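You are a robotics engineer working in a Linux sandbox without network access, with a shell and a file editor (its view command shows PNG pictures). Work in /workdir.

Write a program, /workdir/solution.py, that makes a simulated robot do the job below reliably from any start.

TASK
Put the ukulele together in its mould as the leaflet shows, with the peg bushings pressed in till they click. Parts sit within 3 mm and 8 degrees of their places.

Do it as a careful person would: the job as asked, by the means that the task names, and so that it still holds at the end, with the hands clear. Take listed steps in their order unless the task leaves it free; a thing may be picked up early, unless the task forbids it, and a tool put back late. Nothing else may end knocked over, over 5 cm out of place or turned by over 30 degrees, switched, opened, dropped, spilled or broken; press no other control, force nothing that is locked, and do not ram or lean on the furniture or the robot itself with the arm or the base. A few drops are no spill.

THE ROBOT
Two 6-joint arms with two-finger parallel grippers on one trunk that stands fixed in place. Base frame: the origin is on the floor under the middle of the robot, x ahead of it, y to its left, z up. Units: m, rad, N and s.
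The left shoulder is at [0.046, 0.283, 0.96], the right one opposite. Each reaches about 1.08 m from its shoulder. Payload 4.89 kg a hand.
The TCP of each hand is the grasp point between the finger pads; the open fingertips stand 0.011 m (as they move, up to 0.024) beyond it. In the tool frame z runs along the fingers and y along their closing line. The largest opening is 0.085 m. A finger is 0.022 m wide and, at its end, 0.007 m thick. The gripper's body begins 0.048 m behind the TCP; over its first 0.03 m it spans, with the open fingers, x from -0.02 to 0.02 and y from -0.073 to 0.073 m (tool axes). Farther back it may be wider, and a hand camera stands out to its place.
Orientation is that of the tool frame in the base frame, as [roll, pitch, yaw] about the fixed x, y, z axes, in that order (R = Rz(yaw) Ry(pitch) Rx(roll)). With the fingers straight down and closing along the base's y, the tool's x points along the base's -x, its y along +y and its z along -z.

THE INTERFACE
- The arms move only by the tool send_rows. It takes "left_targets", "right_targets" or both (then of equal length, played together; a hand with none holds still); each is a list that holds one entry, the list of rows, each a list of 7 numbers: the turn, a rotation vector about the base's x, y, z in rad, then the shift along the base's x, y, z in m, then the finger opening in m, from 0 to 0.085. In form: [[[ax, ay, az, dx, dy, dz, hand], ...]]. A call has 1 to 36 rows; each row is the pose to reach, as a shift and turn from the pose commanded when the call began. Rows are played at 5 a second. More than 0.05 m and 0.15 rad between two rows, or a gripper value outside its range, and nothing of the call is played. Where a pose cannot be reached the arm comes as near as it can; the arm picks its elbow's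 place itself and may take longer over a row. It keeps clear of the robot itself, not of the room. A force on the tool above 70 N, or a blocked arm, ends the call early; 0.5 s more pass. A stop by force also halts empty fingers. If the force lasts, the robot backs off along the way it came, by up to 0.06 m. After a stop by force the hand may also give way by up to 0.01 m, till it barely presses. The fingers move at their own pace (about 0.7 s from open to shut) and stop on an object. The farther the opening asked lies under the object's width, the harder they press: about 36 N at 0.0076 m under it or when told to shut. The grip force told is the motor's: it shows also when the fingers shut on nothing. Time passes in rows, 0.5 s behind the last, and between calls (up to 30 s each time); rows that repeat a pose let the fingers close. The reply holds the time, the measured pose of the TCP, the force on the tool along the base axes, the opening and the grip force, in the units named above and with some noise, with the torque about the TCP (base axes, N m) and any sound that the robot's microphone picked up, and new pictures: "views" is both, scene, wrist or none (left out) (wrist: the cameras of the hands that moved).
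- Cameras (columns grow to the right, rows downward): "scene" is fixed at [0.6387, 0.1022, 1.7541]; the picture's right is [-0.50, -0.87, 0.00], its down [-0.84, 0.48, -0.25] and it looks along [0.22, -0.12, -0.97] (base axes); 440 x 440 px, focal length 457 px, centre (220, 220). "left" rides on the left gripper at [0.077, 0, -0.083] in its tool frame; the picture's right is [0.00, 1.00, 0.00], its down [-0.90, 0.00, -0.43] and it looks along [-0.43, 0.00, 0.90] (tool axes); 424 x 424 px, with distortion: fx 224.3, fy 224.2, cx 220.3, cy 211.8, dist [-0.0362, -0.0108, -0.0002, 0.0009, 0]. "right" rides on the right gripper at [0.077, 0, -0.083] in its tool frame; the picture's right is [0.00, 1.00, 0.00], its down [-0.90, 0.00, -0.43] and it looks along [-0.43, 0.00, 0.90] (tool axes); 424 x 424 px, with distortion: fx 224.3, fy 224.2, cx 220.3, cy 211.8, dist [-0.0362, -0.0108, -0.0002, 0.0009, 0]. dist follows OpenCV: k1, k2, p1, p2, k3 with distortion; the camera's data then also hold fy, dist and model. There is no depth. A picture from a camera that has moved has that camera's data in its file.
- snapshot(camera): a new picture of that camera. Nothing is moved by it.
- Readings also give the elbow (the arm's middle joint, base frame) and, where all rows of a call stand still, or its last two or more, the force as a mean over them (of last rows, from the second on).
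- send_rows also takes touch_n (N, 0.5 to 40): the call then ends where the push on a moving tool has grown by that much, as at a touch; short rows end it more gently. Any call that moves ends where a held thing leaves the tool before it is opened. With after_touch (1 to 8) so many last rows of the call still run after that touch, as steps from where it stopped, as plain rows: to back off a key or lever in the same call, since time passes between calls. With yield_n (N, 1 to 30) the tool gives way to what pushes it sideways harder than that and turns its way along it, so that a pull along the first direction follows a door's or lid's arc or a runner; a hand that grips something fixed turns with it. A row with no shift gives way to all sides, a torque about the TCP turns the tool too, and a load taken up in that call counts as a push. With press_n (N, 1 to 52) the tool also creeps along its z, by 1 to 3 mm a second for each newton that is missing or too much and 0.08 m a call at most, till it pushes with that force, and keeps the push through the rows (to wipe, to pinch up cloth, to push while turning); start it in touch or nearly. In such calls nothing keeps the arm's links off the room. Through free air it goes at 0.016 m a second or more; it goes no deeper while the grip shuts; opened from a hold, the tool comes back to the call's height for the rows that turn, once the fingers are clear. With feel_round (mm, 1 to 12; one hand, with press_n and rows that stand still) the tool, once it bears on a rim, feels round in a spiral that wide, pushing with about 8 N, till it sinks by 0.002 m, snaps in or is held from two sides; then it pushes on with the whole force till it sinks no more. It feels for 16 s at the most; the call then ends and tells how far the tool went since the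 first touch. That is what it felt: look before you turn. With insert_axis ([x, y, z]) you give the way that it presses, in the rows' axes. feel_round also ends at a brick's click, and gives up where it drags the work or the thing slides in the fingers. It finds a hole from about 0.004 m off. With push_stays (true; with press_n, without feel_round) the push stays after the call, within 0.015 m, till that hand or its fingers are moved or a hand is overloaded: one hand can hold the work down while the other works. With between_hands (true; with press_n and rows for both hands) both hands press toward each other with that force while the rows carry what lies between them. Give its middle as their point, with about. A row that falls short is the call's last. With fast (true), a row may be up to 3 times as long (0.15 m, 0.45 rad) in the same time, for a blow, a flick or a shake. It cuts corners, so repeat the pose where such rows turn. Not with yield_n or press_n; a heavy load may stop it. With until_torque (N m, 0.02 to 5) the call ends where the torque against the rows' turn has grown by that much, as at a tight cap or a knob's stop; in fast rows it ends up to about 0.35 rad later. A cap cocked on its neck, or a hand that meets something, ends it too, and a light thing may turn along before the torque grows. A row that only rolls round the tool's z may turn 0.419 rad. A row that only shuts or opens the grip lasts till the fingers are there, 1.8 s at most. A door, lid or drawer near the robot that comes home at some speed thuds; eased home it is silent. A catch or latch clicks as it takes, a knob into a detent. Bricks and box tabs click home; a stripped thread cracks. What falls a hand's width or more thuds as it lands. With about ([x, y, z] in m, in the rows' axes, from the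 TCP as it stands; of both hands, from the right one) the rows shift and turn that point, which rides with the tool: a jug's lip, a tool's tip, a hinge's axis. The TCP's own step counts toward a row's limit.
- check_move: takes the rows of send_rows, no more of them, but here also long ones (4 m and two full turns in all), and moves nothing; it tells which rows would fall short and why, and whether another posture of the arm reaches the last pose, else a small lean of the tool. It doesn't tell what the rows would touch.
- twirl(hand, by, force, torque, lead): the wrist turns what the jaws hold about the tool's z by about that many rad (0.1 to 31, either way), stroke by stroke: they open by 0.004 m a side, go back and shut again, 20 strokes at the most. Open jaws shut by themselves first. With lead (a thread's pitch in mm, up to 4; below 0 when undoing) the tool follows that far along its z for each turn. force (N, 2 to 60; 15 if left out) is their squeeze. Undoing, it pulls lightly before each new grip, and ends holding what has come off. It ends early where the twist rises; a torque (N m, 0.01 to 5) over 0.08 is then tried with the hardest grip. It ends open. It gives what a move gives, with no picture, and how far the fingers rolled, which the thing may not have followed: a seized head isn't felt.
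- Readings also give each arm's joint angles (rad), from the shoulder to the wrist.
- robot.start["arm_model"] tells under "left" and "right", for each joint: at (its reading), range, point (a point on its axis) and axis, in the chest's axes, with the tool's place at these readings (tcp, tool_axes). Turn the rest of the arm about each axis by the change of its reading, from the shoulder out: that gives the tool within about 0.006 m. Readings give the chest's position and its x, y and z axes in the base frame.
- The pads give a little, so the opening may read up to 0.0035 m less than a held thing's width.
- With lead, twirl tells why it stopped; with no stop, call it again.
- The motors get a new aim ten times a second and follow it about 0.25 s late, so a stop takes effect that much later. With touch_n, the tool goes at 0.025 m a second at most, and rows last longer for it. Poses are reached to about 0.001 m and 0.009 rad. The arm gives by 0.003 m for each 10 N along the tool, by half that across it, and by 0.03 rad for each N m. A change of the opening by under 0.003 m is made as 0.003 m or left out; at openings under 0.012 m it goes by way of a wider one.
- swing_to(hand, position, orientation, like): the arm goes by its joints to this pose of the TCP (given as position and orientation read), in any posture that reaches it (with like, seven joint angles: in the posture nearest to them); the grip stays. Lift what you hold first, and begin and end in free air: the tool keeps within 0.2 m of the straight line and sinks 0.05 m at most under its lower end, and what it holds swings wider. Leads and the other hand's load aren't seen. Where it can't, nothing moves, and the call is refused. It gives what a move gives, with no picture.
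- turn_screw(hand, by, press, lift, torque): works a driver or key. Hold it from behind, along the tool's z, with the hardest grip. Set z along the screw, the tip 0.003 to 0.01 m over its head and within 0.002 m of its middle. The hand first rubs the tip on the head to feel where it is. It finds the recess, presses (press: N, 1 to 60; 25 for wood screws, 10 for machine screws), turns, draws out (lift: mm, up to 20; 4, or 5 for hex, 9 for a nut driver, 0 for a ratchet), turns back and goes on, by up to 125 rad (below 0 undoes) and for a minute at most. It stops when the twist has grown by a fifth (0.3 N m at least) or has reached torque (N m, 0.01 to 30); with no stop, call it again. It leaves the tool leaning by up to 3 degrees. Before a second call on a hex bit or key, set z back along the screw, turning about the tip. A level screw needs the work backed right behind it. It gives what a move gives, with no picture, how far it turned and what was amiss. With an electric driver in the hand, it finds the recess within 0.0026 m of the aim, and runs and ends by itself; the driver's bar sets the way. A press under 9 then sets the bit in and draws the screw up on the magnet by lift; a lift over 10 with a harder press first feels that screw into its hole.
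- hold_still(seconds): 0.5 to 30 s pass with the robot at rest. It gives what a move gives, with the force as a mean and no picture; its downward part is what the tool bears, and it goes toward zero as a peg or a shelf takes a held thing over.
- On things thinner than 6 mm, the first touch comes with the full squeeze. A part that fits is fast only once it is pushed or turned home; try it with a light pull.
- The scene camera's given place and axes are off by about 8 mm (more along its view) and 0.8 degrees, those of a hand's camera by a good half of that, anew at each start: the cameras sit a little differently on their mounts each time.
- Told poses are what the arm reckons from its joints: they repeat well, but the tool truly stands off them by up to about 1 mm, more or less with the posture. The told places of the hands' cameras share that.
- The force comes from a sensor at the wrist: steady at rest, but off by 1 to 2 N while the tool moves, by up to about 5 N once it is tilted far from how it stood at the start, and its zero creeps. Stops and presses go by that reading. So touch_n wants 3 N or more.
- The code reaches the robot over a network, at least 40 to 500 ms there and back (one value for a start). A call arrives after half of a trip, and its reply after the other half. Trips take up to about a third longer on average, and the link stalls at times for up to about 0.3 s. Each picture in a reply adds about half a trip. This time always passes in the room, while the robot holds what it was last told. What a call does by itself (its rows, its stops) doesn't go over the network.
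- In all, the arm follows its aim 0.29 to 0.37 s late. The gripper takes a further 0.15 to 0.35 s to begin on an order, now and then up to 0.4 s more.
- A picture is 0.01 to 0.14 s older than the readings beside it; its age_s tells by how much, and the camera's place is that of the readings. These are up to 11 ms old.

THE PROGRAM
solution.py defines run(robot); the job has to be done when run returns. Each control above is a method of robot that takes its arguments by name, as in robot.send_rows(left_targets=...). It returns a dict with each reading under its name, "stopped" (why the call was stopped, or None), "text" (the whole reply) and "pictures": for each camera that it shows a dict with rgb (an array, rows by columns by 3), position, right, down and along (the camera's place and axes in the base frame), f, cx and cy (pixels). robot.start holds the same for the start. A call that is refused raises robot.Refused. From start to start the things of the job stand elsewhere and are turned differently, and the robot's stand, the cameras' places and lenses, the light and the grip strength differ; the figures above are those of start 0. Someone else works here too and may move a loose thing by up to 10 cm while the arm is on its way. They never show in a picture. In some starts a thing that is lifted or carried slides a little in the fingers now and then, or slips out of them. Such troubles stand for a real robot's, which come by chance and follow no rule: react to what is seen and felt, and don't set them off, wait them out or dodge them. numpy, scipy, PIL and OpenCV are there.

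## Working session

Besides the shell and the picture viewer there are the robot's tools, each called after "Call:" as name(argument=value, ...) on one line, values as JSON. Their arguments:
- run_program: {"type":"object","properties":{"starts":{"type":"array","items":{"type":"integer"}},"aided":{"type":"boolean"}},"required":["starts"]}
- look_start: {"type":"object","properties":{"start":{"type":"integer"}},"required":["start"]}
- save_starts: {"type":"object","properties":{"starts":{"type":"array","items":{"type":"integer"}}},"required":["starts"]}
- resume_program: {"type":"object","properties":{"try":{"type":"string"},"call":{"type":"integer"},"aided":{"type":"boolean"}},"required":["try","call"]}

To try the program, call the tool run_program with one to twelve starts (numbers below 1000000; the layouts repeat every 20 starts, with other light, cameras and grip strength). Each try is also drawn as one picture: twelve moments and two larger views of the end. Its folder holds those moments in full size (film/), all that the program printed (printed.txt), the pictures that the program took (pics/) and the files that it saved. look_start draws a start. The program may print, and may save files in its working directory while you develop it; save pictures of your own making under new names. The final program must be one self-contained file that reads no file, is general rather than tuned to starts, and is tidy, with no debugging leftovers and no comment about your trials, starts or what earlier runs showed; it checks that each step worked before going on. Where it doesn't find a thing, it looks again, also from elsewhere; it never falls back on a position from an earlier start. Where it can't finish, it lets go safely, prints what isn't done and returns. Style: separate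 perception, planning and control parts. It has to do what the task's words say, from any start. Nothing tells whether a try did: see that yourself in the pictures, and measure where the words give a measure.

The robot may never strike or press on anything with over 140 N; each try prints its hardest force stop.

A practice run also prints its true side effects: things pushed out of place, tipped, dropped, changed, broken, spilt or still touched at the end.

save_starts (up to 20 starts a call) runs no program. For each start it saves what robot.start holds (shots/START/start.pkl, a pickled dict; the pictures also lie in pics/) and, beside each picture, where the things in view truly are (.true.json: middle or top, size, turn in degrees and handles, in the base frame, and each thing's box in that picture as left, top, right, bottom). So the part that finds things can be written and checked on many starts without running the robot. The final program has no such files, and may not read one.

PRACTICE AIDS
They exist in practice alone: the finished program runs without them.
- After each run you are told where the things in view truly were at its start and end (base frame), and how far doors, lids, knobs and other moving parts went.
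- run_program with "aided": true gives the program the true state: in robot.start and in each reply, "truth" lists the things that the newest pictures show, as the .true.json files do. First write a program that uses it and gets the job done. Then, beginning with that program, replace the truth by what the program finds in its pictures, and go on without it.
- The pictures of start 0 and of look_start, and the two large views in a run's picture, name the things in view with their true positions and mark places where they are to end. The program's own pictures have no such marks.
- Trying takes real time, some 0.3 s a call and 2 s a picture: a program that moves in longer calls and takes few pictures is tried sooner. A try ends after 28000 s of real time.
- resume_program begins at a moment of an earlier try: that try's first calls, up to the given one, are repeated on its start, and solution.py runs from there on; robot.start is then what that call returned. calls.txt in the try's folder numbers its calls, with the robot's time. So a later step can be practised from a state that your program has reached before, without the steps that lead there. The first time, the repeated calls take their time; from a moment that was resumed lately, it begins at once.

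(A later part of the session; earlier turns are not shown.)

```bash
cd /workdir/dev/src; cat h_bench.py g_search.py
```

```text
MOUNT_PRIOR = np.array([4, 4, 8, 7, 7, 7]) * MM


def fit_fingers(picture):
    """How a hand's camera sits, from the look of its fingers alone, as a twist of the mount."""
    views = [(picture, finger_edges(picture.opening), lambda twist: CAMERA_MOUNT.nudged(twist).inv)]
    sideways = (-7, -3.5, 0, 3.5, 7)
    starts = [np.r_[x, y, z, 0, 0, 0] * MM for x in sideways for y in sideways for z in (-14, -7, 0, 7, 14)]
    fits = [fit_edges(views, MOUNT_PRIOR * (1, 1, 1, 0, 0, 0), (4, 2), start) for start in starts]
    fits = [fit_edges(views, MOUNT_PRIOR, (3, 2, 1.5), fit.values) for fit in sorted(fits, key=lambda f: -f.match)[:8]]
    return max(fits, key=lambda fit: fit.match).values


def calibrate(pictures, mould):
    """Finds how a hand's camera sits, and where the mould stands, from several views of it."""
    fingers = [picture.uncovered() for picture in pictures[:3]]
    twist = fit_fingers(fingers[0])
    for picture in pictures:
        picture.aim(CAMERA_MOUNT.nudged(twist))
    middle = mould(MOULD.middle)
    stances = [standing(MOULD, mould.p[2] + step) for step in np.arange(-30, 31, 7.5) * MM]
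    mould = search(pictures, MOULD, stances, middle - 0.045, middle + 0.045, yaws=mould.yaw + np.arange(-4, 4.1, 0.5) * DEG)[0][1]
    views = [(picture, finger_edges(picture.opening), lambda v: CAMERA_MOUNT.nudged(v[:6]).inv) for picture in fingers]
    views += [(picture, MOULD.shape,
               lambda v, tool=picture.tool: (tool @ CAMERA_MOUNT.nudged(v[:6])).inv @ mould.nudged(v[6:]))
              for picture in pictures]
    fit = fit_edges(views, np.r_[MOUNT_PRIOR, sureness(5, 5, 0.03, 1)], (6, 4, 3, 2, 1.5, 1.5), np.r_[twist, np.zeros(6)])
    found = mould.nudged(fit.values[6:])
    return CAMERA_MOUNT.nudged(fit.values[:6]), Pose.level(found.p, found.yaw), fit


@dataclass(eq=False)
class Thing:
    kind: Kind
    pose: Pose
    seated: bool = False

    @property
    def middle(self):
        return self.pose(self.kind.middle)

    @property
    def pieces(self):
        return [self.pose(piece) for piece in self.kind.pieces]


class Relief:
    """How high things stand on the bench, as a map."""
    CORNER, SIZE = np.array([0.2, -0.8]), (1600, 1200)

    def __init__(self, floor, pieces):
        self.heights = np.full(self.SIZE, floor, np.float32)
        for piece in sorted(pieces, key=lambda piece: piece[:, 2].max()):
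            outline = cv2.convexHull(np.int32((piece[:, :2] - self.CORNER) / MM * 16))
            cv2.fillConvexPoly(self.heights, outline, float(max(piece[:, 2].max(), floor)), shift=4)
        self.widened = {0: self.heights}

    def height(self, points, margin_mm=0):
        """The height of the highest thing within the margin of each point."""
        if margin_mm not in self.widened:
            disc = cv2.getStructuringElement(cv2.MORPH_ELLIPSE, (2 * margin_mm + 1,) * 2)
            self.widened[margin_mm] = cv2.dilate(self.heights, disc)
        cells = np.clip(np.rint((points[..., :2] - self.CORNER) / MM).astype(int), 0, np.array(self.SIZE[::-1]) - 1)
        return self.widened[margin_mm][cells[..., 1], cells[..., 0]]

    def clearance(self, points, margin_mm=0):
        return float(np.min(points[..., 2] - self.height(points, margin_mm)))


def cover(picture, things, level):
    """Hides what the things cover of all that lies under this level."""
    picture.hide(Pose(), [np.maximum(piece, (-9, -9, level)) for thing in things for piece in thing.pieces
                          if piece[:, 2].max() > level + 1.5 * MM], margin=1)


def best_views(pictures, point, count=3):
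    return sorted(pictures, key=lambda picture: -picture.view_of(point))[:count]


def lying_frame(kind, pose):
    """Axes at a brace's middle, with y along it toward the robot's left and z up, and its half sizes."""
    along = pose.R[:, 1] * np.sign(pose.R[1, 1])
    up = max(pose.R.T[::2], key=lambda axis: abs(axis[2]))
    up = up * np.sign(up[2])
    frame = Pose(pose(kind.middle), np.c_[np.cross(along, up), along, up])
    return frame, frame.inv(pose(kind.corners)).max(0)


def rested(kind, pose, ground):
    """The pose in which a brace at this place comes to rest on the ground."""
    frame, half = lying_frame(kind, pose)
    marks = np.linspace(-half[1], half[1], 81)
    heights = ground.height(frame(np.outer(marks, Y)), 1)
    slopes = np.tan(np.arange(-20, 20.1, 0.1) * DEG)
    levels = (heights - np.outer(slopes, marks)).max(1)
    best = np.argmin(levels + 1e-3 * np.abs(slopes))
    R = turn(Z * (bearing(frame.R[:, 1]) - np.pi / 2)) @ turn(X * np.arctan(slopes[best]))
    return Pose(np.r_[frame.p[:2], levels[best] + half[2]], R) @ frame.inv @ pose


def spot(pictures, kind, stances, low, high, count, ground):
    """The poses of up to count parts of a kind between two corners, best first."""
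    prior = sureness(3, 0.3, kind.slant, 5)
    starts = search(pictures, kind, stances, low, high, count + 4)
    if kind in BRACES:
        starts += [search(pictures, kind, [stance], starts[0][1](kind.middle) - 0.015, starts[0][1](kind.middle) + 0.015)[0]
                   for stance in stances]
    found = []
    for score, pose in starts:
        if score > 0.35:
            views = best_views(pictures, pose(kind.middle))
            for spans in [(5, 3), (3, 2, 1.5)][kind not in BRACES:]:
                pose = rested(kind, pose, ground) if kind in BRACES else pose
                pose, fit = refit(kind.shape.above(kind.pocket), pose, pivot_of(kind, pose), views, prior, spans)
            if fit.match > 0.5:
                found.append((score * fit.match, pose))
    chosen = []
    for _, pose in sorted(found, key=lambda entry: -entry[0]):
        if all(np.linalg.norm(pose(kind.middle) - other(kind.middle)) > 0.007 for other in chosen):
            chosen.append(pose)
    return chosen[:count]


class Bench:
    """What is known to stand on the bench."""
    SEARCH_ORDER = [SOUNDBOARD, NECK, TRAY, FRETBOARD, RACK, LONG_BRACE, SHORT_BRACE, BRIDGE, SADDLE, NUT,
                    BUSHING, PEG, PIN]
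    AREA = np.array([(-400, -320, 0), (300, 160, 0)]) * MM

    def __init__(self, mould):
        self.mould, self.floor = mould, mould.p[2]
        self.things = [Thing(MOULD, mould, seated=True)]

    def of_kind(self, kind, seated):
        return [thing for thing in self.things if thing.kind is kind and thing.seated == seated]

    def missing(self, kind):
        return (4 if kind in (PEG, BUSHING, PIN) else 1) - sum(thing.kind is kind for thing in self.things)

    def pieces(self, without=None):
        return [piece for thing in self.things if thing is not without for piece in thing.pieces]

    def stances(self, kind):
        found = [standing(kind, self.floor + rest * MM) for rest in kind.rests]
        if kind in BRACES:
            found += [standing(kind, self.floor + rest * MM, turn(Y * np.pi / 2)) for rest in (0, 8)]
        return found

    def take_stock(self, pictures, kinds=SEARCH_ORDER, around=None):
        """Looks in the pictures for all that is missing, on the whole bench or around a point."""
        corners = self.mould(self.AREA)
        low, high = (corners.min(0), corners.max(0)) if around is None else (around - 0.13, around + 0.13)
        masked = []
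        for kind in filter(self.missing, kinds):
            for thing in self.things:
                if thing not in masked and thing.kind not in (TRAY, RACK):
                    masked.append(thing)
                    for picture in pictures:
                        picture.hide(thing.pose, thing.kind.pieces, margin=0)
            ground = Relief(self.floor, self.pieces())
            for pose in spot(pictures, kind, self.stances(kind), low, high, self.missing(kind), ground):
                self.things.append(Thing(kind, self.squared(kind, pose)))

    def squared(self, kind, pose):
        """A peg in the tray hides its button, but the pocket holds that along the tray."""
        for tray in self.of_kind(TRAY, False):
            if kind is PEG and pose.p[2] > self.floor + 2 * MM:
                return Pose.level(pose.p, tray.pose.yaw)
        return pose


def relocate(thing, pictures, bench):
    """The pose of a loose thing that should still lie where it was; None if it doesn't."""
    kind = thing.kind
    for picture in pictures:
        cover(picture, [other for other in bench.things if other is not thing], thing.pose(kind.corners)[:, 2].max())
    yaw = 0 if kind.pinches[0].closing is None else 2
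    pose, fit = refit(kind.shape.above(kind.pocket), thing.pose, pivot_of(kind, thing.pose), pictures,
                      sureness(2, 0.45, kind.slant, yaw), (6, 4, 2.5, 1.5, 1.5))
    return pose if fit.match > 0.5 and fit.seen > 10 else None


def measure_held(picture, kind, expected, point):
    """The pose of a part that should be in the fingers; None if it doesn't show there."""
    across, up = picture.tool.R[:, 1], way_out(picture.tool)
    pivot = Pose(expected(point), np.c_[np.cross(across, up), across, up])
    sway = 2 * DEG if kind is PIN else 0.5 * DEG
    prior = [1.5 * MM, 0.5 * MM, 0.4 * MM, sway, max(sway, 0.8 * DEG), 0.5 * DEG]
    pose, fit = refit(kind.in_hand or kind.shape.on_any_ground, expected, pivot, [picture], prior, (4, 3, 2, 1.5, 1.5))
    return pose if fit.match > 0.4 and fit.seen > 2 else None


def measure_host(pictures, shape, pose, point):
    """Where a seated part is, as these pictures have it, most surely near the point."""
    prior = sureness(1.2, 0.6, 0.15, 0.3)
    found, fit = refit(shape, pose, Pose(point, pose.R), pictures, prior, (4, 3, 2, 1.5, 1.5))
    return found if fit.match > 0.4 and fit.seen > 10 else pose


def measure_seated(picture, step, seat):
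    """The pose of a part that should be in its seat; None if it doesn't show there."""
    kind = step.kind
    yaw = 2 if kind.pinches[0].closing is not None else 0
    pose, fit = refit(kind.shape.above(step.sunk).on_any_ground, seat, pivot_of(kind, seat), [picture],
                      sureness(1.5, 0.5, 0.3, yaw), (4, 3, 2, 1.5, 1.5))
    return pose if fit.match > 0.45 and fit.seen > 5 else None


def refit(shape, pose, pivot, pictures, prior, spans=(4, 2.5, 1.5, 1.5), start=None):
    """Moves the pose about the pivot's axes till the shape lies on its edges in the pictures."""
    local = pivot.inv @ pose
    views = [(picture, shape, lambda twist, eye=picture.camera.inv: eye @ pivot.nudged(twist) @ local)
             for picture in pictures]
    fit = fit_edges(views, prior, spans, start)
    return pivot.nudged(fit.values) @ local, fit


def sureness(across, up, tilt, yaw):
    """A prior for refit, from millimetres and degrees."""
    return np.array([across * MM, across * MM, up * MM, tilt * DEG, tilt * DEG, yaw * DEG])


class Chart:
    """The edges of some pictures, laid onto level planes over a rectangle of the bench."""

    def __init__(self, pictures, low, high, grain):
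        self.pictures, self.low, self.grain = pictures, np.array(low[:2]), grain
        xs, ys = (np.arange(a, b, grain) for a, b in zip(low[:2], high[:2]))
        self.cells = np.stack(np.meshgrid(xs, ys), -1)
        self.planes, self.slopes = {}, {}

    def plane(self, level):
        """Each picture's log colours on this plane, with how well it sees each cell."""
        if level not in self.planes:
            coarse = np.dstack([self.cells[::4, ::4], np.full(self.cells[::4, ::4].shape[:2], level)])
            self.planes[level] = []
            for picture in self.pictures:
                sight = picture.camera.p - coarse
                maps = np.dstack([picture.project(coarse), unit(sight)[..., 2] ** 4]).astype(np.float32)
                maps = cv2.warpAffine(maps, np.array([[4.0, 0, 0], [0, 4, 0]]), self.cells.shape[1::-1],
                                      borderMode=cv2.BORDER_REPLICATE)
                weight = picture.shows(maps[..., :2]) * maps[..., 2]
                if weight.any():
                    blur = 0.4 * self.grain * picture.focal[0] / abs(sight[0, 0, 2])
                    colours = picture.sample(cv2.GaussianBlur(picture.log, (0, 0), blur), maps[..., :2])
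                    self.planes[level].append((colours, weight))
        return self.planes[level]

    def slope(self, level, tint):
        """The direction in which the tint falls off on this plane, of length near 1 at an edge."""
        if (level, tint) not in self.slopes:
            total, weights = np.zeros((2, *self.cells.shape[:2]), np.float32), 0.02
            for colours, weight in self.plane(level):
                grey = colours @ np.float32(tint)
                fall = np.array([cv2.Sobel(grey, cv2.CV_32F, *way, scale=-1 / 8) for way in ((1, 0), (0, 1))])
                total += fall * (weight / (np.hypot(*fall) + 0.025))
                weights = weights + weight
            self.slopes[level, tint] = total / weights
        return self.slopes[level, tint]


def balanced(edges):
    """A choice of the edges, with shares such that a part's ends count as much as its sides."""
    main = np.linalg.eigh(edges.outward.T @ edges.outward)[1][:, 2]
    is_side = np.abs(edges.outward @ main) > 0.7
    groups = [np.flatnonzero(member) for member in (is_side, ~is_side)]
    groups = [group[::len(group) // 40 + 1] for group in groups]
    return edges.only(np.concatenate(groups)), np.concatenate([np.full(len(group), 0.5 / len(group)) for group in groups])


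def search(pictures, kind, stances, low, high, count=1, yaws=None):
    """The likeliest poses of a part whose middle lies between two corners, with their scores.

    A stance is a pose of the part with its middle over the origin; it is tried at the given
    yaws, else at all.
    """
    grain = kind.grain * MM
    pad = int(kind.radius / grain) + 2
    chart = Chart(pictures, np.subtract(low, pad * grain), np.add(high, pad * grain), grain)
    rows, columns = np.array(chart.cells.shape[:2]) - 2 * pad
    best, choice, tried = np.full((rows, columns), -1, np.float32), np.zeros((rows, columns), int), []
    for stance in stances:
        edges = kind.shape(stance.inv(stance.p * Z + Z))
        edges, shares = balanced(edges.only(edges.tint.any(1)))
        points, normals = stance(edges.point), unit(edges.outward @ stance.R.T * (1, 1, 0)) * shares[:, None]
        slopes = [chart.slope(round(z / 0.003) * 0.003, tuple(tint)) for z, tint in zip(points[:, 2], edges.tint)]
        arm = np.hypot(*points[:, :2].T).max()
        span = 2 * np.pi / (kind.turns or 1) if stance.tilt < 0.1 else 2 * np.pi
        every = np.arange(0, span, 1.4 * grain / arm) if arm > 0.008 else [0.0]
        for yaw in every if yaws is None else yaws:
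            spin = Pose.level((0, 0, 0), yaw)
            score = np.zeros((rows, columns), np.float32)
            for (i, j, _), normal, slope in zip(np.rint(spin(points) / grain).astype(int) + pad, spin(normals), slopes):
                for axis in (0, 1):
                    cv2.scaleAdd(slope[axis, j:j + rows, i:i + columns], normal[axis], score, score)
            choice[score > best] = len(tried)
            np.maximum(best, score, out=best)
            tried.append(spin @ stance)
    found = []
    for _ in range(count):
        row, column = np.unravel_index(best.argmax(), best.shape)
        place = chart.cells[row + pad, column + pad]
        found.append((float(best[row, column]), tried[choice[row, column]].shifted(np.r_[place, 0])))
        cv2.circle(best, (int(column), int(row)), int(min(kind.radius, 0.009) / grain) + 1, -1, -1)
    return found


def standing(kind, height, R=np.eye(3)):
    """The stance of a part that is turned by R and rests at this height."""
    return Pose(np.r_[-(R @ kind.middle)[:2], height - (kind.corners @ R[2]).min()], R)


def pivot_of(kind, pose):
    """Level axes at the part's middle."""
    return Pose.level(pose(kind.middle), bearing(pose.R[:, 1]) - np.pi / 2)


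def find_mould(scene):
    """The pose of the mould, roughly, from the scene camera's picture."""
    eye, along = scene.camera.p, scene.camera.R[:, 2]
    found = []
    for height in np.arange(0.55, 0.96, 0.05):
        middle = eye + along * (height - eye[2]) / along[2]
        found += search([scene], HOLLOW, [standing(HOLLOW, height)], middle - 0.4, middle + 0.4)
    pose = max(found, key=lambda entry: entry[0])[1]
    ray = unit(pose(HOLLOW.middle) - eye)
    tries = [pose.shifted(ray * step) for step in np.arange(-0.06, 0.061, 0.02)]
    fits = [refit(MOULD.shape, start, pivot_of(HOLLOW, start), [scene], sureness(15, 20, 0, 3), (3, 2, 1.5, 1))
            for start in tries]
    return max(fits, key=lambda entry: entry[1].match)
```

```bash
cd /workdir/dev/src; cat e_kit.py o_grips.py n_relief.py m_kinematics.py
```

```text
@dataclass(eq=False)
class Pinch:
    """Where a part may be held (mm). Without a closing line it is round and any will do.

    'depth' is how far below the point the fingers reach, 'gap' how much wider they come.
    A part is put in only by a pinch that holds it 'steady'.
    """
    point: tuple
    closing: np.ndarray | None
    width: float
    depth: float
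    gap: float = 9.0
    cost: float = 0.0
    steady: bool = True


@dataclass(eq=False)
class Kind:
    """The drawing of a part, with its underside at z = 0.

    'rests' are the heights (mm) above the bench at which it may stand, 'pocket' is how deep it
    stands in the tray, 'turns' the number of ways round that it fits (0: any) and 'grain' the
    mesh (mm) on which it is searched. 'slant' is how far (degrees) it may lie from level.
    """
    name: str
    shape: Shape
    pieces: list
    pinches: list = field(default_factory=list)
    rests: tuple = (0,)
    pocket: float = 0.0
    turns: int = 1
    grain: float = 3.0
    slant: float = 0.1
    in_hand: Shape | None = None

    def __post_init__(self):
        self.corners = np.concatenate(self.pieces)
        self.middle = (self.corners.min(0) + self.corners.max(0)) / 2
        self.radius = np.linalg.norm(self.corners - self.middle, axis=1).max()


def mirrored(points):
    return np.r_[points, np.asarray(points)[::-1] * (1, -1)]


# The mould, the body, the soundboard and the neck share their x and y: x runs from the neck
# joint toward the tail.
WAIST = np.array([(0.55, 0), (0.71, 15), (1.87, 31.88), (4.93, 42.54), (12.63, 53.31), (25.27, 61.23),
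                  (42, 64.15), (59.9, 61.59), (77.88, 55.55), (94.01, 52.26), (110.41, 55.45),
                  (130.38, 66.26), (152.04, 77.89), (178, 82.15), (202.09, 77.72), (220.28, 65.27),
                  (232.86, 46.37), (239.81, 22.25), (240.28, 0)]) * (1, -1)
HEAD = np.array([(-289.14, 0), (-285.5, 10.18), (-281.48, 20), (-276.96, 25.92), (-266, 28.06),
                 (-240, 27.83), (-217.96, 26.29), (-209.62, 24.26), (-204.59, 20)]) * (1, -1)
PEG_PLACES = [(x, y) for x in (-260.8, -223.85) for y in (15, -15)]
NOTCHES = [(42.88, 61), (178.81, 79)]
BRACE_SECTION = (7, 11.7)
NECK_DOWELS = (-170.62, -14.66)
PIN_ROW = (21, 7, -7, -21)
BOARD, NEST, REST, RIM = 12, 37.1, 51.7, 64.3
NECK_TOP, HEAD_TOP, BRIDGE_TOP = 52.1, 49.25, 8.5


def draw_mould():
    side, lining, inner = curve(WAIST, 3.0), curve(WAIST, 2.0), curve(WAIST, 7.5)
    outlines = [box(x, y, 16.5, 7.05, NEST, DARKER) for x, y in PEG_PLACES]
    outlines += [
        box(-242.33, 0, 77.2, 60.5, NEST, LIGHTER, pitch=5, margin=4),
        Outline([(23.5, -45), (23.5, 45)], RIM, LIGHTER, closed=False, pitch=4),
        Outline([(227.5, 35), (227.5, -35)], RIM, LIGHTER, closed=False, pitch=4),
        *both_sides([(12.7, 0), (12.7, -9.7), (0, -7)], RIM, LIGHTER, pitch=1.5, margin=1.5)]
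    for stretch in (lining[4:21], lining[25:60], lining[64:]):
        outlines += both_sides(stretch, RIM, LIGHTER, pitch=99)
    for x, y in NOTCHES:
        for cheek in ([(x - 3.75, -y), (x - 3.75, 4 - y)], [(x + 3.75, 4 - y), (x + 3.75, -y)]):
            outlines += both_sides(cheek, RIM, LIGHTER, pitch=1, margin=0.5)
    pieces = [block(-158, 0, 274, 71, 0, BOARD),
              prism(mirrored([(-21, -35), (-13, -84), (128, -94), (257, -94)]), 0, BOARD),
              block(-242.33, 0, 77.2, 60.5, BOARD, NEST), block(-159, 0, 24, 32, BOARD, REST),
              prism(mirrored(side[side[:, 0] < 24]), BOARD, RIM),
              prism(mirrored(side[side[:, 0] > 227]), BOARD, RIM)]
    for y in (-1, 1):
        pieces += [prism(np.r_[side[k:k + 5], inner[k:k + 5]] * (1, y), BOARD, RIM) for k in range(16, 80, 4)]
        pieces += [turned((7, BOARD), (7, 74), x=x, y=y * out) for x, out in ((11.5, 58), (95, 56.5), (221, 72))]
    return Kind("mould", Shape(*outlines), pieces)


def draw_base_board():
    """What shows of the mould beside the neck."""
    return Shape(*both_sides([(-195, -35.2), (-23, -35.2)], BOARD, PALER, facing="none", pitch=4),
                 *both_sides([(-20.5, -40), (-14, -80)], BOARD, PALER, facing="none"),
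                 *both_sides([(-11, -84.2), (20, -84.2)], BOARD, PALER, facing="none", pitch=3))


def draw_hollow():
    """The open body as it shows from afar: red inside its pale lining."""
    inner = curve(WAIST, 7.5, 36)
    inner = mirrored(inner[(inner[:, 0] > 23.5) & (inner[:, 0] < 228)])
    return Kind("body", Shape(Outline(inner, RIM, REDDER, pitch=9)), [prism(inner, 0, RIM)], grain=4)


def draw_soundboard():
    side = curve(WAIST)
    shape = Shape(ring(82.8, 0, 43.3, 2.5, DARKER, count=40),
                  *[ring(164.3, y, 4.8, 2.5, DARKER, count=10) for y in PIN_ROW],
                  *both_sides(side[3:], 2.5, LIGHTER, pitch=99, facing="none"),
                  *both_sides([(13.4, 0), (13.4, -10.56), (0, -7.75)], 2.5, LIGHTER, pitch=2, margin=1.5, facing="none"))
    pieces = [prism(mirrored(bout[::3]), 0, 2.5) for bout in (side[side[:, 0] < 100], side[side[:, 0] > 90])]
    pinches = []
    for outer in mirrored(side[8:12]):
        closing = unit(np.array([82.8, 0]) - outer)
        width = np.linalg.norm(np.array([82.8, 0]) - outer) - 21
        pinches.append(Pinch((*(outer + closing * width / 2), 1.25), np.r_[closing, 0], width, 8, 12))
    return Kind("soundboard", shape, pieces, pinches, rests=(12, 0))


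def dowel(x, y, foot):
    """A round-topped locating pin."""
    sections = [(3 * np.cos(angle), foot + 3.2 + 1.5 * np.sin(angle)) for angle in (0, 0.4, 0.8, 1.2, 1.5)]
    return Silhouette([turned((3, foot), *sections, x=x, y=y)], -REDDER, 0.8)


def draw_neck_top():
    """What the fretboard is lined up with."""
    return Shape(*[dowel(x, 0, NECK_TOP) for x in NECK_DOWELS],
                 *both_sides([(-190, -18.08), (-5, -22.4)], NECK_TOP, REDDER, facing="none", pitch=8))


def draw_neck():
    head = curve(HEAD, count=30)
    shape = Shape(*[ring(x, y, 8.3, HEAD_TOP, DARKER) for x, y in PEG_PLACES],
                  *[dowel(x, 0, NECK_TOP) for x in NECK_DOWELS],
                  *both_sides([(-190, -18.06), (0, -22.54), (0, -6), (12.07, -8.5), (12.07, 0)], NECK_TOP, REDDER,
                              facing="none", pitch=3),
                  *both_sides(head, HEAD_TOP, REDDER, facing="none", pitch=99))
    pieces = [prism(mirrored(head[::3]), 37, HEAD_TOP), block(-197.3, 0, 3.6, 35, NECK_TOP, NECK_TOP + 3),
              prism(mirrored([(-205, -18), (0, -22.54)]), 32, NECK_TOP),
              block(-20, 0, 40, 43, 0, NECK_TOP), block(6, 0, 12, 17, 0, NECK_TOP)]
    return Kind("neck", shape, pieces, [Pinch((x, 0, NECK_TOP - 6), Y, 45 + x * 0.047, 10, 14) for x in (-115, -100)],
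                slant=0.4)


def draw_fretboard():
    corners = mirrored([(-114.5, -17.96), (114.5, -23.51)])
    shape = Shape(Outline(corners, 4.7, REDDER, facing="none", pitch=4),
                  *[ring(x, 0, 4.6, 4.7, LIGHTER, count=10) for x in (-35.67, -6.63, 31.15, 81.22)],
                  *[ring(x, 0, 3.5, 4.7, DARKER, count=8) for x in (-95.3, 60.68)])
    pinches = [Pinch((x, 0, 3), Y, 41.5 + x * 0.048, 3.2, 12, abs(x) / 40) for x in (0, -20, 20)]
    return Kind("fretboard", shape, [prism(corners, 0, 5)], pinches, rests=(12, 0), grain=2)


def draw_bridge():
    body = block(0, 0, 24, 70, 0, BRIDGE_TOP)
    shape = Shape(Silhouette([body], REDDER, 2.5), box(-6, 0, 3.53, 50.7, BRIDGE_TOP, DARKER, pitch=3),
                  *[ring(5.55, y, 5.1, BRIDGE_TOP, DARKER - REDDER, count=10) for y in PIN_ROW],
                  *[ring(0, y, 3.5, BRIDGE_TOP, DARKER - REDDER, count=8) for y in (-30, 30)])
    pinches = [Pinch((0, 0, 5.5), X, 24, 4.2), Pinch((0, 0, 5.5), Y, 70, 4.2)]
    return Kind("bridge", shape, [body], pinches, rests=(0, 14), grain=1.5)


def draw_bar(name, width, length, height, pinch):
    body = block(0, 0, width, length, 0, height)
    return Kind(name, Shape(Silhouette([body], PALER, width / 2.5)), [body], [pinch], rests=(11, 0), pocket=3, turns=2,
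                grain=1.2, in_hand=Shape(Silhouette([body], EITHER, width / 8)))


def draw_brace(name, length):
    width, height = BRACE_SECTION
    body = block(0, 0, width, length, 0, height)
    sides = np.array([X, -X, Z, -Z])
    faces = [Silhouette([body[(body - body.mean(0)) @ side > 0]], PALER, 2.5) for side in sides]

    def nearest_face(eye):
        return faces[np.argmax(sides @ eye)](eye)

    places = [y for y in np.arange(-60, 61, 10) if abs(y) < length / 2 - 12]
    pinches = [Pinch((0, y, z), closing, across, depth, cost=abs(y) / 20, steady=abs(y) < 25)
               for y in places for z, closing, across, depth in ((8, X, width, 5), (height / 2, Z, height, 2.6))]
    return Kind(name, Shape(nearest_face, Silhouette([body], WARMER, 5)), [body], pinches, rests=(8, 4, 0), turns=2,
                grain=2, slant=0.4, in_hand=Shape(Silhouette([body], EITHER, 0.9)))


def draw_peg():
    pieces = [block(0, 0, 16, 6.4, 0, 11.6), turned((13.1, 11.6), (13.1, 26.2)), turned((5, 26.2), (5, 49.7))]
    shape = Shape(Silhouette(pieces[1:], EITHER), ring(0, 0, 13.1, 26.2, WARMER), ring(0, 0, 3, 49.7, LIGHTER, count=8))
    in_hand = Shape(ring(0, 0, 13.1, 26.2, EITHER, count=24), ring(0, 0, 3.6, 49.7, LIGHTER, count=10))
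    return Kind("tuning peg", shape, pieces, [Pinch((0, 0, 20), None, 13.1, 7)], rests=(5, 0), pocket=9, turns=2,
                grain=1.2, in_hand=in_hand)


def draw_bushing():
    pieces = [turned((7.8, 0), (7.8, 6.8)), turned((12.4, 6.8), (12.4, 9.7))]
    shape = Shape(Silhouette(pieces, PALER), ring(0, 0, 5.6, 9.7, DARKER, count=12))
    return Kind("peg bushing", shape, pieces, [Pinch((0, 0, 8.2), None, 12.4, 3.5, 7)], rests=(14, 0), turns=0, grain=1.2)


def draw_pin():
    egg = [(7.8 * np.sqrt(1 - t * t), 25.5 + 5.5 * t) for t in (-0.85, -0.7, -0.4, 0, 0.4, 0.7, 0.88)]
    pieces = [turned((4.2, 0), (4.5, 21)), turned(*egg)]
    shape = Shape(Silhouette(pieces, DARKER), ring(0, 0, 2.8, 30.3, LIGHTER, count=8))
    return Kind("bridge pin", shape, pieces, [Pinch((0, 0, 25.5), None, 7.8, 5)], rests=(4,), pocket=10, turns=0, grain=1.0)


def draw_tray():
    posts = [(x, 18) for x in (38, 74, 110, 146)]
    shape = Shape(box(0, 0, 341, 68, 14, np.array([0, -1.0, 1.0]), pitch=8, facing="none"),
                  *[ring(x, y, 4.5, 20, WARMER, count=8) for x, y in posts])
    return Kind("tray", shape, [block(0, 0, 341, 68, 0, 14), *[turned((5, 14), (5, 21), x=x, y=y) for x, y in posts]], grain=2)


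def draw_rack():
    shape = Shape(*[box(x, 0, 10, 56, 8, REDDER, pitch=3) for x in (-40, 40)], box(0, 0, 70, 18, 4, WARMER, pitch=4))
    return Kind("rack", shape, [block(-40, 0, 10, 56, 0, 8), block(40, 0, 10, 56, 0, 8), block(0, 0, 70, 18, 0, 4)],
                turns=2, grain=2)


MOULD, HOLLOW, TRAY, RACK = draw_mould(), draw_hollow(), draw_tray(), draw_rack()
SOUNDBOARD, NECK, FRETBOARD, BRIDGE = draw_soundboard(), draw_neck(), draw_fretboard(), draw_bridge()
SHORT_BRACE, LONG_BRACE = BRACES = draw_brace("short brace", 122), draw_brace("long brace", 158)
PEG, BUSHING, PIN = draw_peg(), draw_bushing(), draw_pin()
NUT = draw_bar("nut", 4.8, 35.5, 9.5, Pinch((0, 0, 7.3), X, 4.8, 3))
SADDLE = draw_bar("saddle", 3, 49.6, 11.3, Pinch((0, 0, 8.8), X, 3, 3.6))


@dataclass(eq=False)
class Step:
    """One part's way into its host. All heights are in millimetres.

    The part meets its host at 'entry' above its seat, where its 'keys' have to be within
    'play' of their places. It may be let go 'early' above its seat, and hides up to 'sunk'.
    A 'lead_in' lists the (x, z) by which it passes its seat on the way down, 'views' the
    steps back and aside from which it is sighted, and 'nudge' is the force (N) that helps it over a rim.
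    """
    kind: Kind
    host: Kind
    place: tuple
    entry: float
    keys: list
    play: float = 0.25
    early: float = 0.0
    drops: bool = False
    sunk: float = 0.0
    lead_in: tuple = ()
    views: tuple = ((22, 0),)
    nudge: float = 8.0
    landmarks: Shape | None = None

    @property
    def seat(self):
        return Pose(np.array(self.place) * MM)


def leaflet():
    """The steps in the order of the leaflet."""
    steps = [Step(kind, MOULD, (x, 0, RIM - 11.7), 11.7, [(0, -y), (0, y)], play=0.4, early=11, drops=True, sunk=11)
             for kind, (x, y) in zip(BRACES, NOTCHES)]
    steps += [Step(SOUNDBOARD, MOULD, (0, 0, RIM), 9.7, [(10, 0), (220, 0)], play=0.45, early=3.5)]
    steps += [Step(PEG, MOULD, (x, y, NEST - 10.1), 10.1, [(-7, 0), (7, 0)], sunk=10.1) for x, y in PEG_PLACES]
    steps += [Step(NECK, MOULD, (0, 0, RIM + 2.5 - NECK_TOP), NECK_TOP, [(6, 0)], play=0.4,
                   lead_in=((-1.6, 42), (-0.4, 29)), nudge=0, landmarks=draw_base_board())]
    steps += [Step(BUSHING, NECK, (x, y, HEAD_TOP - 6.8), 19.6, [(0, 0)], play=0.3, early=8, drops=True, sunk=6.8)
              for x, y in PEG_PLACES]
    steps += [Step(FRETBOARD, NECK, (-75.33, 0, NECK_TOP), 4.7, [(-95, 0), (61, 0)], play=0.3,
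                   views=((130, 36), (22, 36)), landmarks=draw_neck_top()),
              Step(BRIDGE, SOUNDBOARD, (158.75, 0, 2.5), 4.5, [(0, -30), (0, 30)]),
              Step(NUT, NECK, (-192.7, 0, NECK_TOP), 5, [(0, -15), (0, 15)], early=1.5, sunk=3,
                   views=((42, 0),)),
              Step(SADDLE, BRIDGE, (-6, 0, BRIDGE_TOP - 5), 5, [(0, -24), (0, 24)], early=0.5, sunk=5,
                   views=((60, 0),))]
    steps += [Step(PIN, BRIDGE, (5.55, y, BRIDGE_TOP - 22.3), 22.3, [(0, 0)], early=8, drops=True, sunk=22.3) for y in PIN_ROW]
    return steps


RELEASE_GAP = 6 * MM
STEP_BACK = 0.022


@dataclass
class Grip:
    """A way to hold a part: the pinch and the tool's pose in the part's frame."""
    pinch: Pinch
    tool: Pose

    def __post_init__(self):
        self.point, self.width = np.array(self.pinch.point) * MM, self.pinch.width * MM
        self.opening = min(self.width + self.pinch.gap * MM, WIDEST)

    @property
    def awkwardness(self):
        """Low if, with the part upright, the tool stands steeply and the camera looks straight down."""
        sight = unit(self.tool(CAMERA_MOUNT.p) - self.point)
        return ((np.arccos(sight[2]) / (20 * DEG)) ** 2 + (np.arccos(-self.tool.R[2, 2]) / (30 * DEG)) ** 2
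                + self.pinch.cost)


@dataclass
class Plan:
    """Which hand seats a part and how; if the other hand fetches it, with what grip and where they meet."""
    side: str
    grip: Grip
    seat: Pose
    fetch: Grip | None = None
    meeting: Pose | None = None


def other_side(side):
    return "left" if side == "right" else "right"


def closing_lines(pinch):
    if pinch.closing is None:
        return [heading(angle) for angle in np.arange(0, 360, 15) * DEG]
    return [pinch.closing, -pinch.closing]


def pinching(point, R, width, depth):
    """The tool pose that has the point well inside the pads, whose lowest corner is depth under it."""
    inset = min(depth / (abs(R[2, 0]) + abs(R[2, 2])), FINGER_WIDTH / 2)
    return Pose(point - R @ [-np.sign(R[2, 0]) * (FINGER_WIDTH / 2 - inset), 0, fingertip(width) - inset], R)


def grips_from_above(kind, pose, shallow=1.0):
    """All grips by which the part may be taken as it lies."""
    for pinch in kind.pinches:
        point = pose(np.array(pinch.point) * MM)
        for closing in closing_lines(pinch):
            across = pose.R @ closing
            if abs(across[2]) < 0.2:
                down = unit(across * across[2] - Z)
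                for lean in np.arange(-46, 47, 4) * DEG:
                    along = turn(across * lean) @ down
                    R = np.c_[np.cross(across, along), across, along]
                    tool = pinching(point, R, pinch.width * MM, pinch.depth * shallow * MM)
                    yield Grip(pinch, pose.inv @ tool)


def pinched(grip, tool):
    """The tool's pose in the part's frame once the closing pads have centred and squared the part."""
    R = tool.R
    if grip.pinch.closing is not None:
        R = turn_between(R[:, 1], grip.tool.R[:, 1]) @ R
    lever = tool.inv(grip.point) * (1, 0, 1)
    return Pose(grip.point - R @ lever, R)


def stepped_back(tool, rise, back=STEP_BACK):
    """The pose from which the camera sees what was between the fingers."""
    return tool.shifted(way_out(tool) * rise - back * ahead(tool))


def backed(tool, distance):
    return tool.shifted(-tool.R[:, 2] * distance)


def fits(tool, openings, relief, own, early=0.0, room=4):
    """Whether the fingers clear the relief, and the rest of the hand the part's own relief too."""
    for opening in openings:
        fingers, rest = map(tool, hand_cloud(round(opening / MM)))
        if (relief.clearance(fingers, 1) < 0.4 * MM - early
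                or min(relief.clearance(rest, room), own.clearance(rest, room)) < room * MM):
            return False
    return True


def strain(model, tool, rise):
    """How far the wrist is from its usual spin; infinite if this pose or the view of it is out of reach."""
    if not model.reaches(tool, tool.shifted(way_out(tool) * rise), stepped_back(tool, rise + 0.01)):
        return np.inf
    return 0.4 * abs(model.posture(tool)[5] + 2.6)


def seats_of(step, host):
    """The poses that the part may take in its host."""
    turns = step.kind.turns or 24
    return [host @ step.seat @ Pose(R=turn(Z * 2 * np.pi * k / turns)) for k in range(turns)]


class Planner:
    """Chooses how a part is held, so that the hand fits both where it lies and where it goes."""

    def __init__(self, bench, models, thing, step, host):
        self.bench, self.models, self.thing, self.step = bench, models, thing, step
        self.seats = seats_of(step, host)
        self.relief = Relief(bench.floor, bench.pieces(without=thing))
        self.own = Relief(bench.floor, thing.pieces)
        self.own_seated = Relief(bench.floor, Thing(thing.kind, self.seats[0]).pieces)

    def plan(self):
        """The best plan, or None."""
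        kind, pose = self.thing.kind, self.thing.pose
        for shallow in (1.0, 0.7):
            if plan := self.one_handed(list(grips_from_above(kind, pose, shallow))):
                return plan
        if kind in BRACES:
            return self.two_handed(list(grips_from_above(kind, pose)))
        return None

    def taking(self, side, grip):
        tool = self.thing.pose @ grip.tool
        cost = strain(self.models[side], tool, 0.045)
        return cost if cost < np.inf and fits(tool, (grip.width, grip.opening), self.relief, self.own) else np.inf

    def seating(self, side, grip):
        """The cost and the seat for the easiest way to put the part in with this grip."""
        if grip.tool.R[2, 2] > -0.5 or not grip.pinch.steady:
            return np.inf, None
        costs = [strain(self.models[side], seat @ grip.tool, self.step.entry * MM + 0.02) for seat in self.seats]
        for k in np.argsort(costs):
            if costs[k] < np.inf and fits(self.seats[k] @ grip.tool, (grip.width, grip.width + RELEASE_GAP),
                                          self.relief, self.own_seated, self.step.early * MM):
                return costs[k] + grip.awkwardness, self.seats[k]
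        return np.inf, None

    def one_handed(self, grips):
        best, lowest = None, np.inf
        for grip in sorted(grips, key=lambda grip: grip.awkwardness):
            for side in self.models:
                if grip.awkwardness < lowest and (cost := self.taking(side, grip)) < lowest:
                    effort, seat = self.seating(side, grip)
                    if cost + effort < lowest:
                        best, lowest = Plan(side, grip, seat), cost + effort
        return best

    def two_handed(self, grips):
        """A plan in which one hand fetches the part and hands it to the other."""
        for side in ("right", "left"):
            firsts = [(cost, grip) for grip in grips if (cost := self.taking(other_side(side), grip)) < np.inf]
            seconds = [(*self.seating(side, grip), grip) for grip in grips_from_above(self.thing.kind, Pose()) if firsts]
            pairs = [(a + b, fetch, grip, seat) for a, fetch in firsts for b, seat, grip in seconds
                     if b < np.inf and abs(fetch.point[1] - grip.point[1]) > 0.035]
            for _, fetch, grip, seat in sorted(pairs, key=lambda pair: pair[0]):
                if hands_apart(fetch, grip) and (meeting := self.meeting(side, fetch, grip)):
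                    return Plan(side, grip, seat, fetch, meeting)
        return None

    def meeting(self, side, fetch, grip):
        """A pose for the part over the bench's front at which both hands reach it from above."""
        left, right = (grip, fetch) if side == "left" else (fetch, grip)
        across = Y * np.sign(left.point[1] - right.point[1])
        up = -unit((fetch.tool.R[:, 2] + grip.tool.R[:, 2]) * (1, 0, 1))
        for yaw in np.array([0, 15, -15, 30, -30]) * DEG:
            pose = Pose(self.bench.mould(np.array([0, -0.245, 0.13])),
                        turn(Z * yaw) @ np.array([np.cross(across, up), across, up]))
            if max(strain(self.models[side], pose @ grip.tool, 0.06),
                   strain(self.models[other_side(side)], pose @ fetch.tool, 0.06)) < np.inf:
                return pose
        return None


def hands_apart(fetch, grip):
    """Whether two hands that hold one part stay clear of each other as they come and go."""
    giver, taker = (np.concatenate(hand_cloud(round(way.opening / MM) + 6)) for way in (fetch, grip))
    tree, taker = cKDTree(fetch.tool(giver[::7])), grip.tool(taker)
    if tree.query(taker[::7], distance_upper_bound=0.02)[0].min() < 0.016:
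        return False
    return cKDTree(fetch.tool(giver)).query(taker, distance_upper_bound=0.02)[0].min() > 0.016


def cloud(pieces, pitch):
    """Points all over convex pieces, about a pitch apart."""
    found = []
    for piece in pieces:
        faces = piece[ConvexHull(piece, qhull_options="QJ").simplices]
        count = int(np.ptp(piece, axis=0).max() / pitch) + 2
        shares = np.array([(i, j, count - i - j) for i in range(count + 1) for j in range(count + 1 - i)]) / count
        points = np.r_[piece, (shares @ faces).reshape(-1, 3)]
        found.append(points[np.unique(np.floor(points / pitch), axis=0, return_index=True)[1]])
        found.append(piece)
    return np.concatenate(found)


@lru_cache(maxsize=None)
def hand_cloud(opening_mm):
    """Points on the two fingers, and on the rest of the hand."""
    pieces = hand_pieces(opening_mm * MM)
    return cloud(pieces[:4], 2 * MM), cloud(pieces[4:] + [CAMERA_HOUSING], 8 * MM)


@lru_cache(maxsize=None)
def part_cloud(kind):
    return cloud(kind.pieces, max(kind.radius / 15, 2 * MM))


def straight(start, end, pace):
    """Poses along a straight line, at most a pace apart."""
    distance, angle = start.apart(end)
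    count = int(max(distance / pace, angle / 0.12)) + 1
    return [start.toward(end, k / count) for k in range(1, count + 1)]


def safe_route(model, relief, start, end, points):
    """A route that rises just enough for the points, given in the tool frame, to clear everything."""
    def raised(pose, level):
        return model.in_reach(pose.shifted(Z * max(0.0, level - pose(points)[:, 2].min())))

    for level in relief.heights.min() + np.arange(0.0, 0.26, 0.025):
        first, last = raised(start, level), raised(end, level)
        across = model.route(first, last)
        checked = [first] + across
        checked += [a.toward(b, 0.5) for a, b in zip(checked, across)]
        if all(relief.clearance(pose(points), 10) > 0.018 for pose in checked):
            break
    rise = model.route(start, first) if np.linalg.norm(first.p - start.p) > MM else []
    sink = model.route(last, end) if np.linalg.norm(last.p - end.p) > MM else []
    return rise + rise[-1:] + across + across[-1:] * bool(sink) + sink


def clear_of(relief, pose, points, margin):
    """The pose, raised if need be so that the points are the margin above everything."""
    return pose.shifted(Z * max(0.0, margin - relief.clearance(pose(points), 4)))


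# ======================================================================================
# Planning
# ======================================================================================

def leaning(azimuth, lean, camera_ahead=True):
    """A tool that points down and by 'lean' toward 'azimuth', and closes across that way.

    With the camera ahead, a lean of 25 degrees makes it look straight down.
    """
    down = np.diag([1.0, -1, -1] if camera_ahead else [-1.0, 1, -1])
    return turn(Z * azimuth) @ turn(-Y * lean) @ down


def looking(target, distance, R):
    """The tool pose with orientation R whose camera sees the target clear above the fingers."""
    camera = Pose(R=R) @ CAMERA_MOUNT
    return Pose(target - camera(unit([0, -0.27, 1]) * distance), R)


class Kinematics:
    """One arm in closed form.

    A posture is the azimuth of the arm's plane, the place of the first wrist joint in that
    plane, and the three wrist angles. Between two postures in reach, all lie in reach.
    """
    SPIN_MARGIN = 0.02
    STRETCH_MARGIN = 0.005
    WRIST_ROOM = 0.122

    def __init__(self, start, side):
        model = start["arm_model"][side]
        chest = Pose(start["chest position"], np.transpose(start["chest axes"]))
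        base, shoulder, _, elbow, wrist, bend, _ = chest(np.array(model["point"]))
        across = chest.R @ model["axis"][1]
        across *= np.sign(across[1])
        tcp, along = chest(model["tcp"]), chest.R @ model["tool_axes"][2]
        self.base, self.floor = base, 0.0
        self.offset = (bend - base) @ across
        self.hand = (tcp - bend) @ along
        self.link = np.linalg.norm(tcp - self.hand * along - bend)
        self.span = sum(np.linalg.norm(np.cross(a - b, across)) for a, b in ((elbow, shoulder), (wrist, elbow)))
        self.spin = model["range"][6][1]

    def posture(self, pose):
        along = pose.R[:, 2]
        centre = pose.p - self.hand * along - self.base
        azimuth = bearing(centre) - np.arcsin(self.offset / max(np.hypot(*centre[:2]), 0.2))
        ahead, across = heading(azimuth), heading(azimuth + np.pi / 2)
        link = unit(np.cross(along, across))
        wrist = centre - self.link * link
        return np.array([azimuth, wrist @ ahead, wrist[2], np.arctan2(link[2], link @ ahead),
                         np.arcsin(along @ across), np.arctan2(link @ pose.R[:, 1], -link @ pose.R[:, 0])])

    def pose(self, posture):
        azimuth, out, up, pitch, bend, spin = posture
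        ahead, across = heading(azimuth), heading(azimuth + np.pi / 2)
        link = np.cos(pitch) * ahead + np.sin(pitch) * Z
        along = np.cos(bend) * np.cross(across, link) + np.sin(bend) * across
        R = np.c_[-link, np.cross(link, along), along] @ turn(Z * spin)
        centre = out * ahead + up * Z + self.offset * across + self.link * link
        return Pose(self.base + centre + self.hand * along, R)

    def reaches(self, *poses):
        for pose in poses:
            _, out, up, pitch, bend, spin = self.posture(pose)
            if (not 0.25 < np.hypot(out, up) < self.span - self.STRETCH_MARGIN or abs(bend) > 1.2
                    or abs(spin) > self.spin - self.SPIN_MARGIN or not -1.0 < pitch < 1.7
                    or self.base[2] + up < self.floor + self.WRIST_ROOM):
                return False
        return True

    def in_reach(self, pose):
        """The pose, drawn toward the shoulder if it is too far."""
        posture = self.posture(pose)
        posture[1:3] *= min(1.0, (self.span - self.STRETCH_MARGIN) / np.hypot(*posture[1:3]))
        return self.pose(posture)

    def route(self, start, end):
        """Poses from start to end, a row apart, that begin and end gently."""
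        a, b = self.posture(start), self.posture(end)
        probe = [self.pose(a + (b - a) * k / 8) for k in range(9)]
        steps = [p.inv @ q for p, q in zip(probe, probe[1:])]
        rows = 8 * max(max(np.linalg.norm(s.p) / 0.046, np.linalg.norm(turn_vector(s.R)) / 0.14) for s in steps)
        pace = np.ones(int(rows) + 2)
        pace[[0, -1]] = 0.5
        return [self.pose(a + (b - a) * part) for part in np.cumsum(pace) / pace.sum()]


def vantage(model, target, distance, swing=-22 * DEG):
    """A tool pose in reach that looks at the target as steeply as may be, or None.

    The tool is swung out of the arm's plane, since the wrist's spin ends in that plane.
    """
    for lean in np.arange(10, 62, 3) * DEG:
        pose = looking(target, distance, leaning(bearing(target - model.base) + swing, lean))
        if model.reaches(pose):
            return pose
    return None
```

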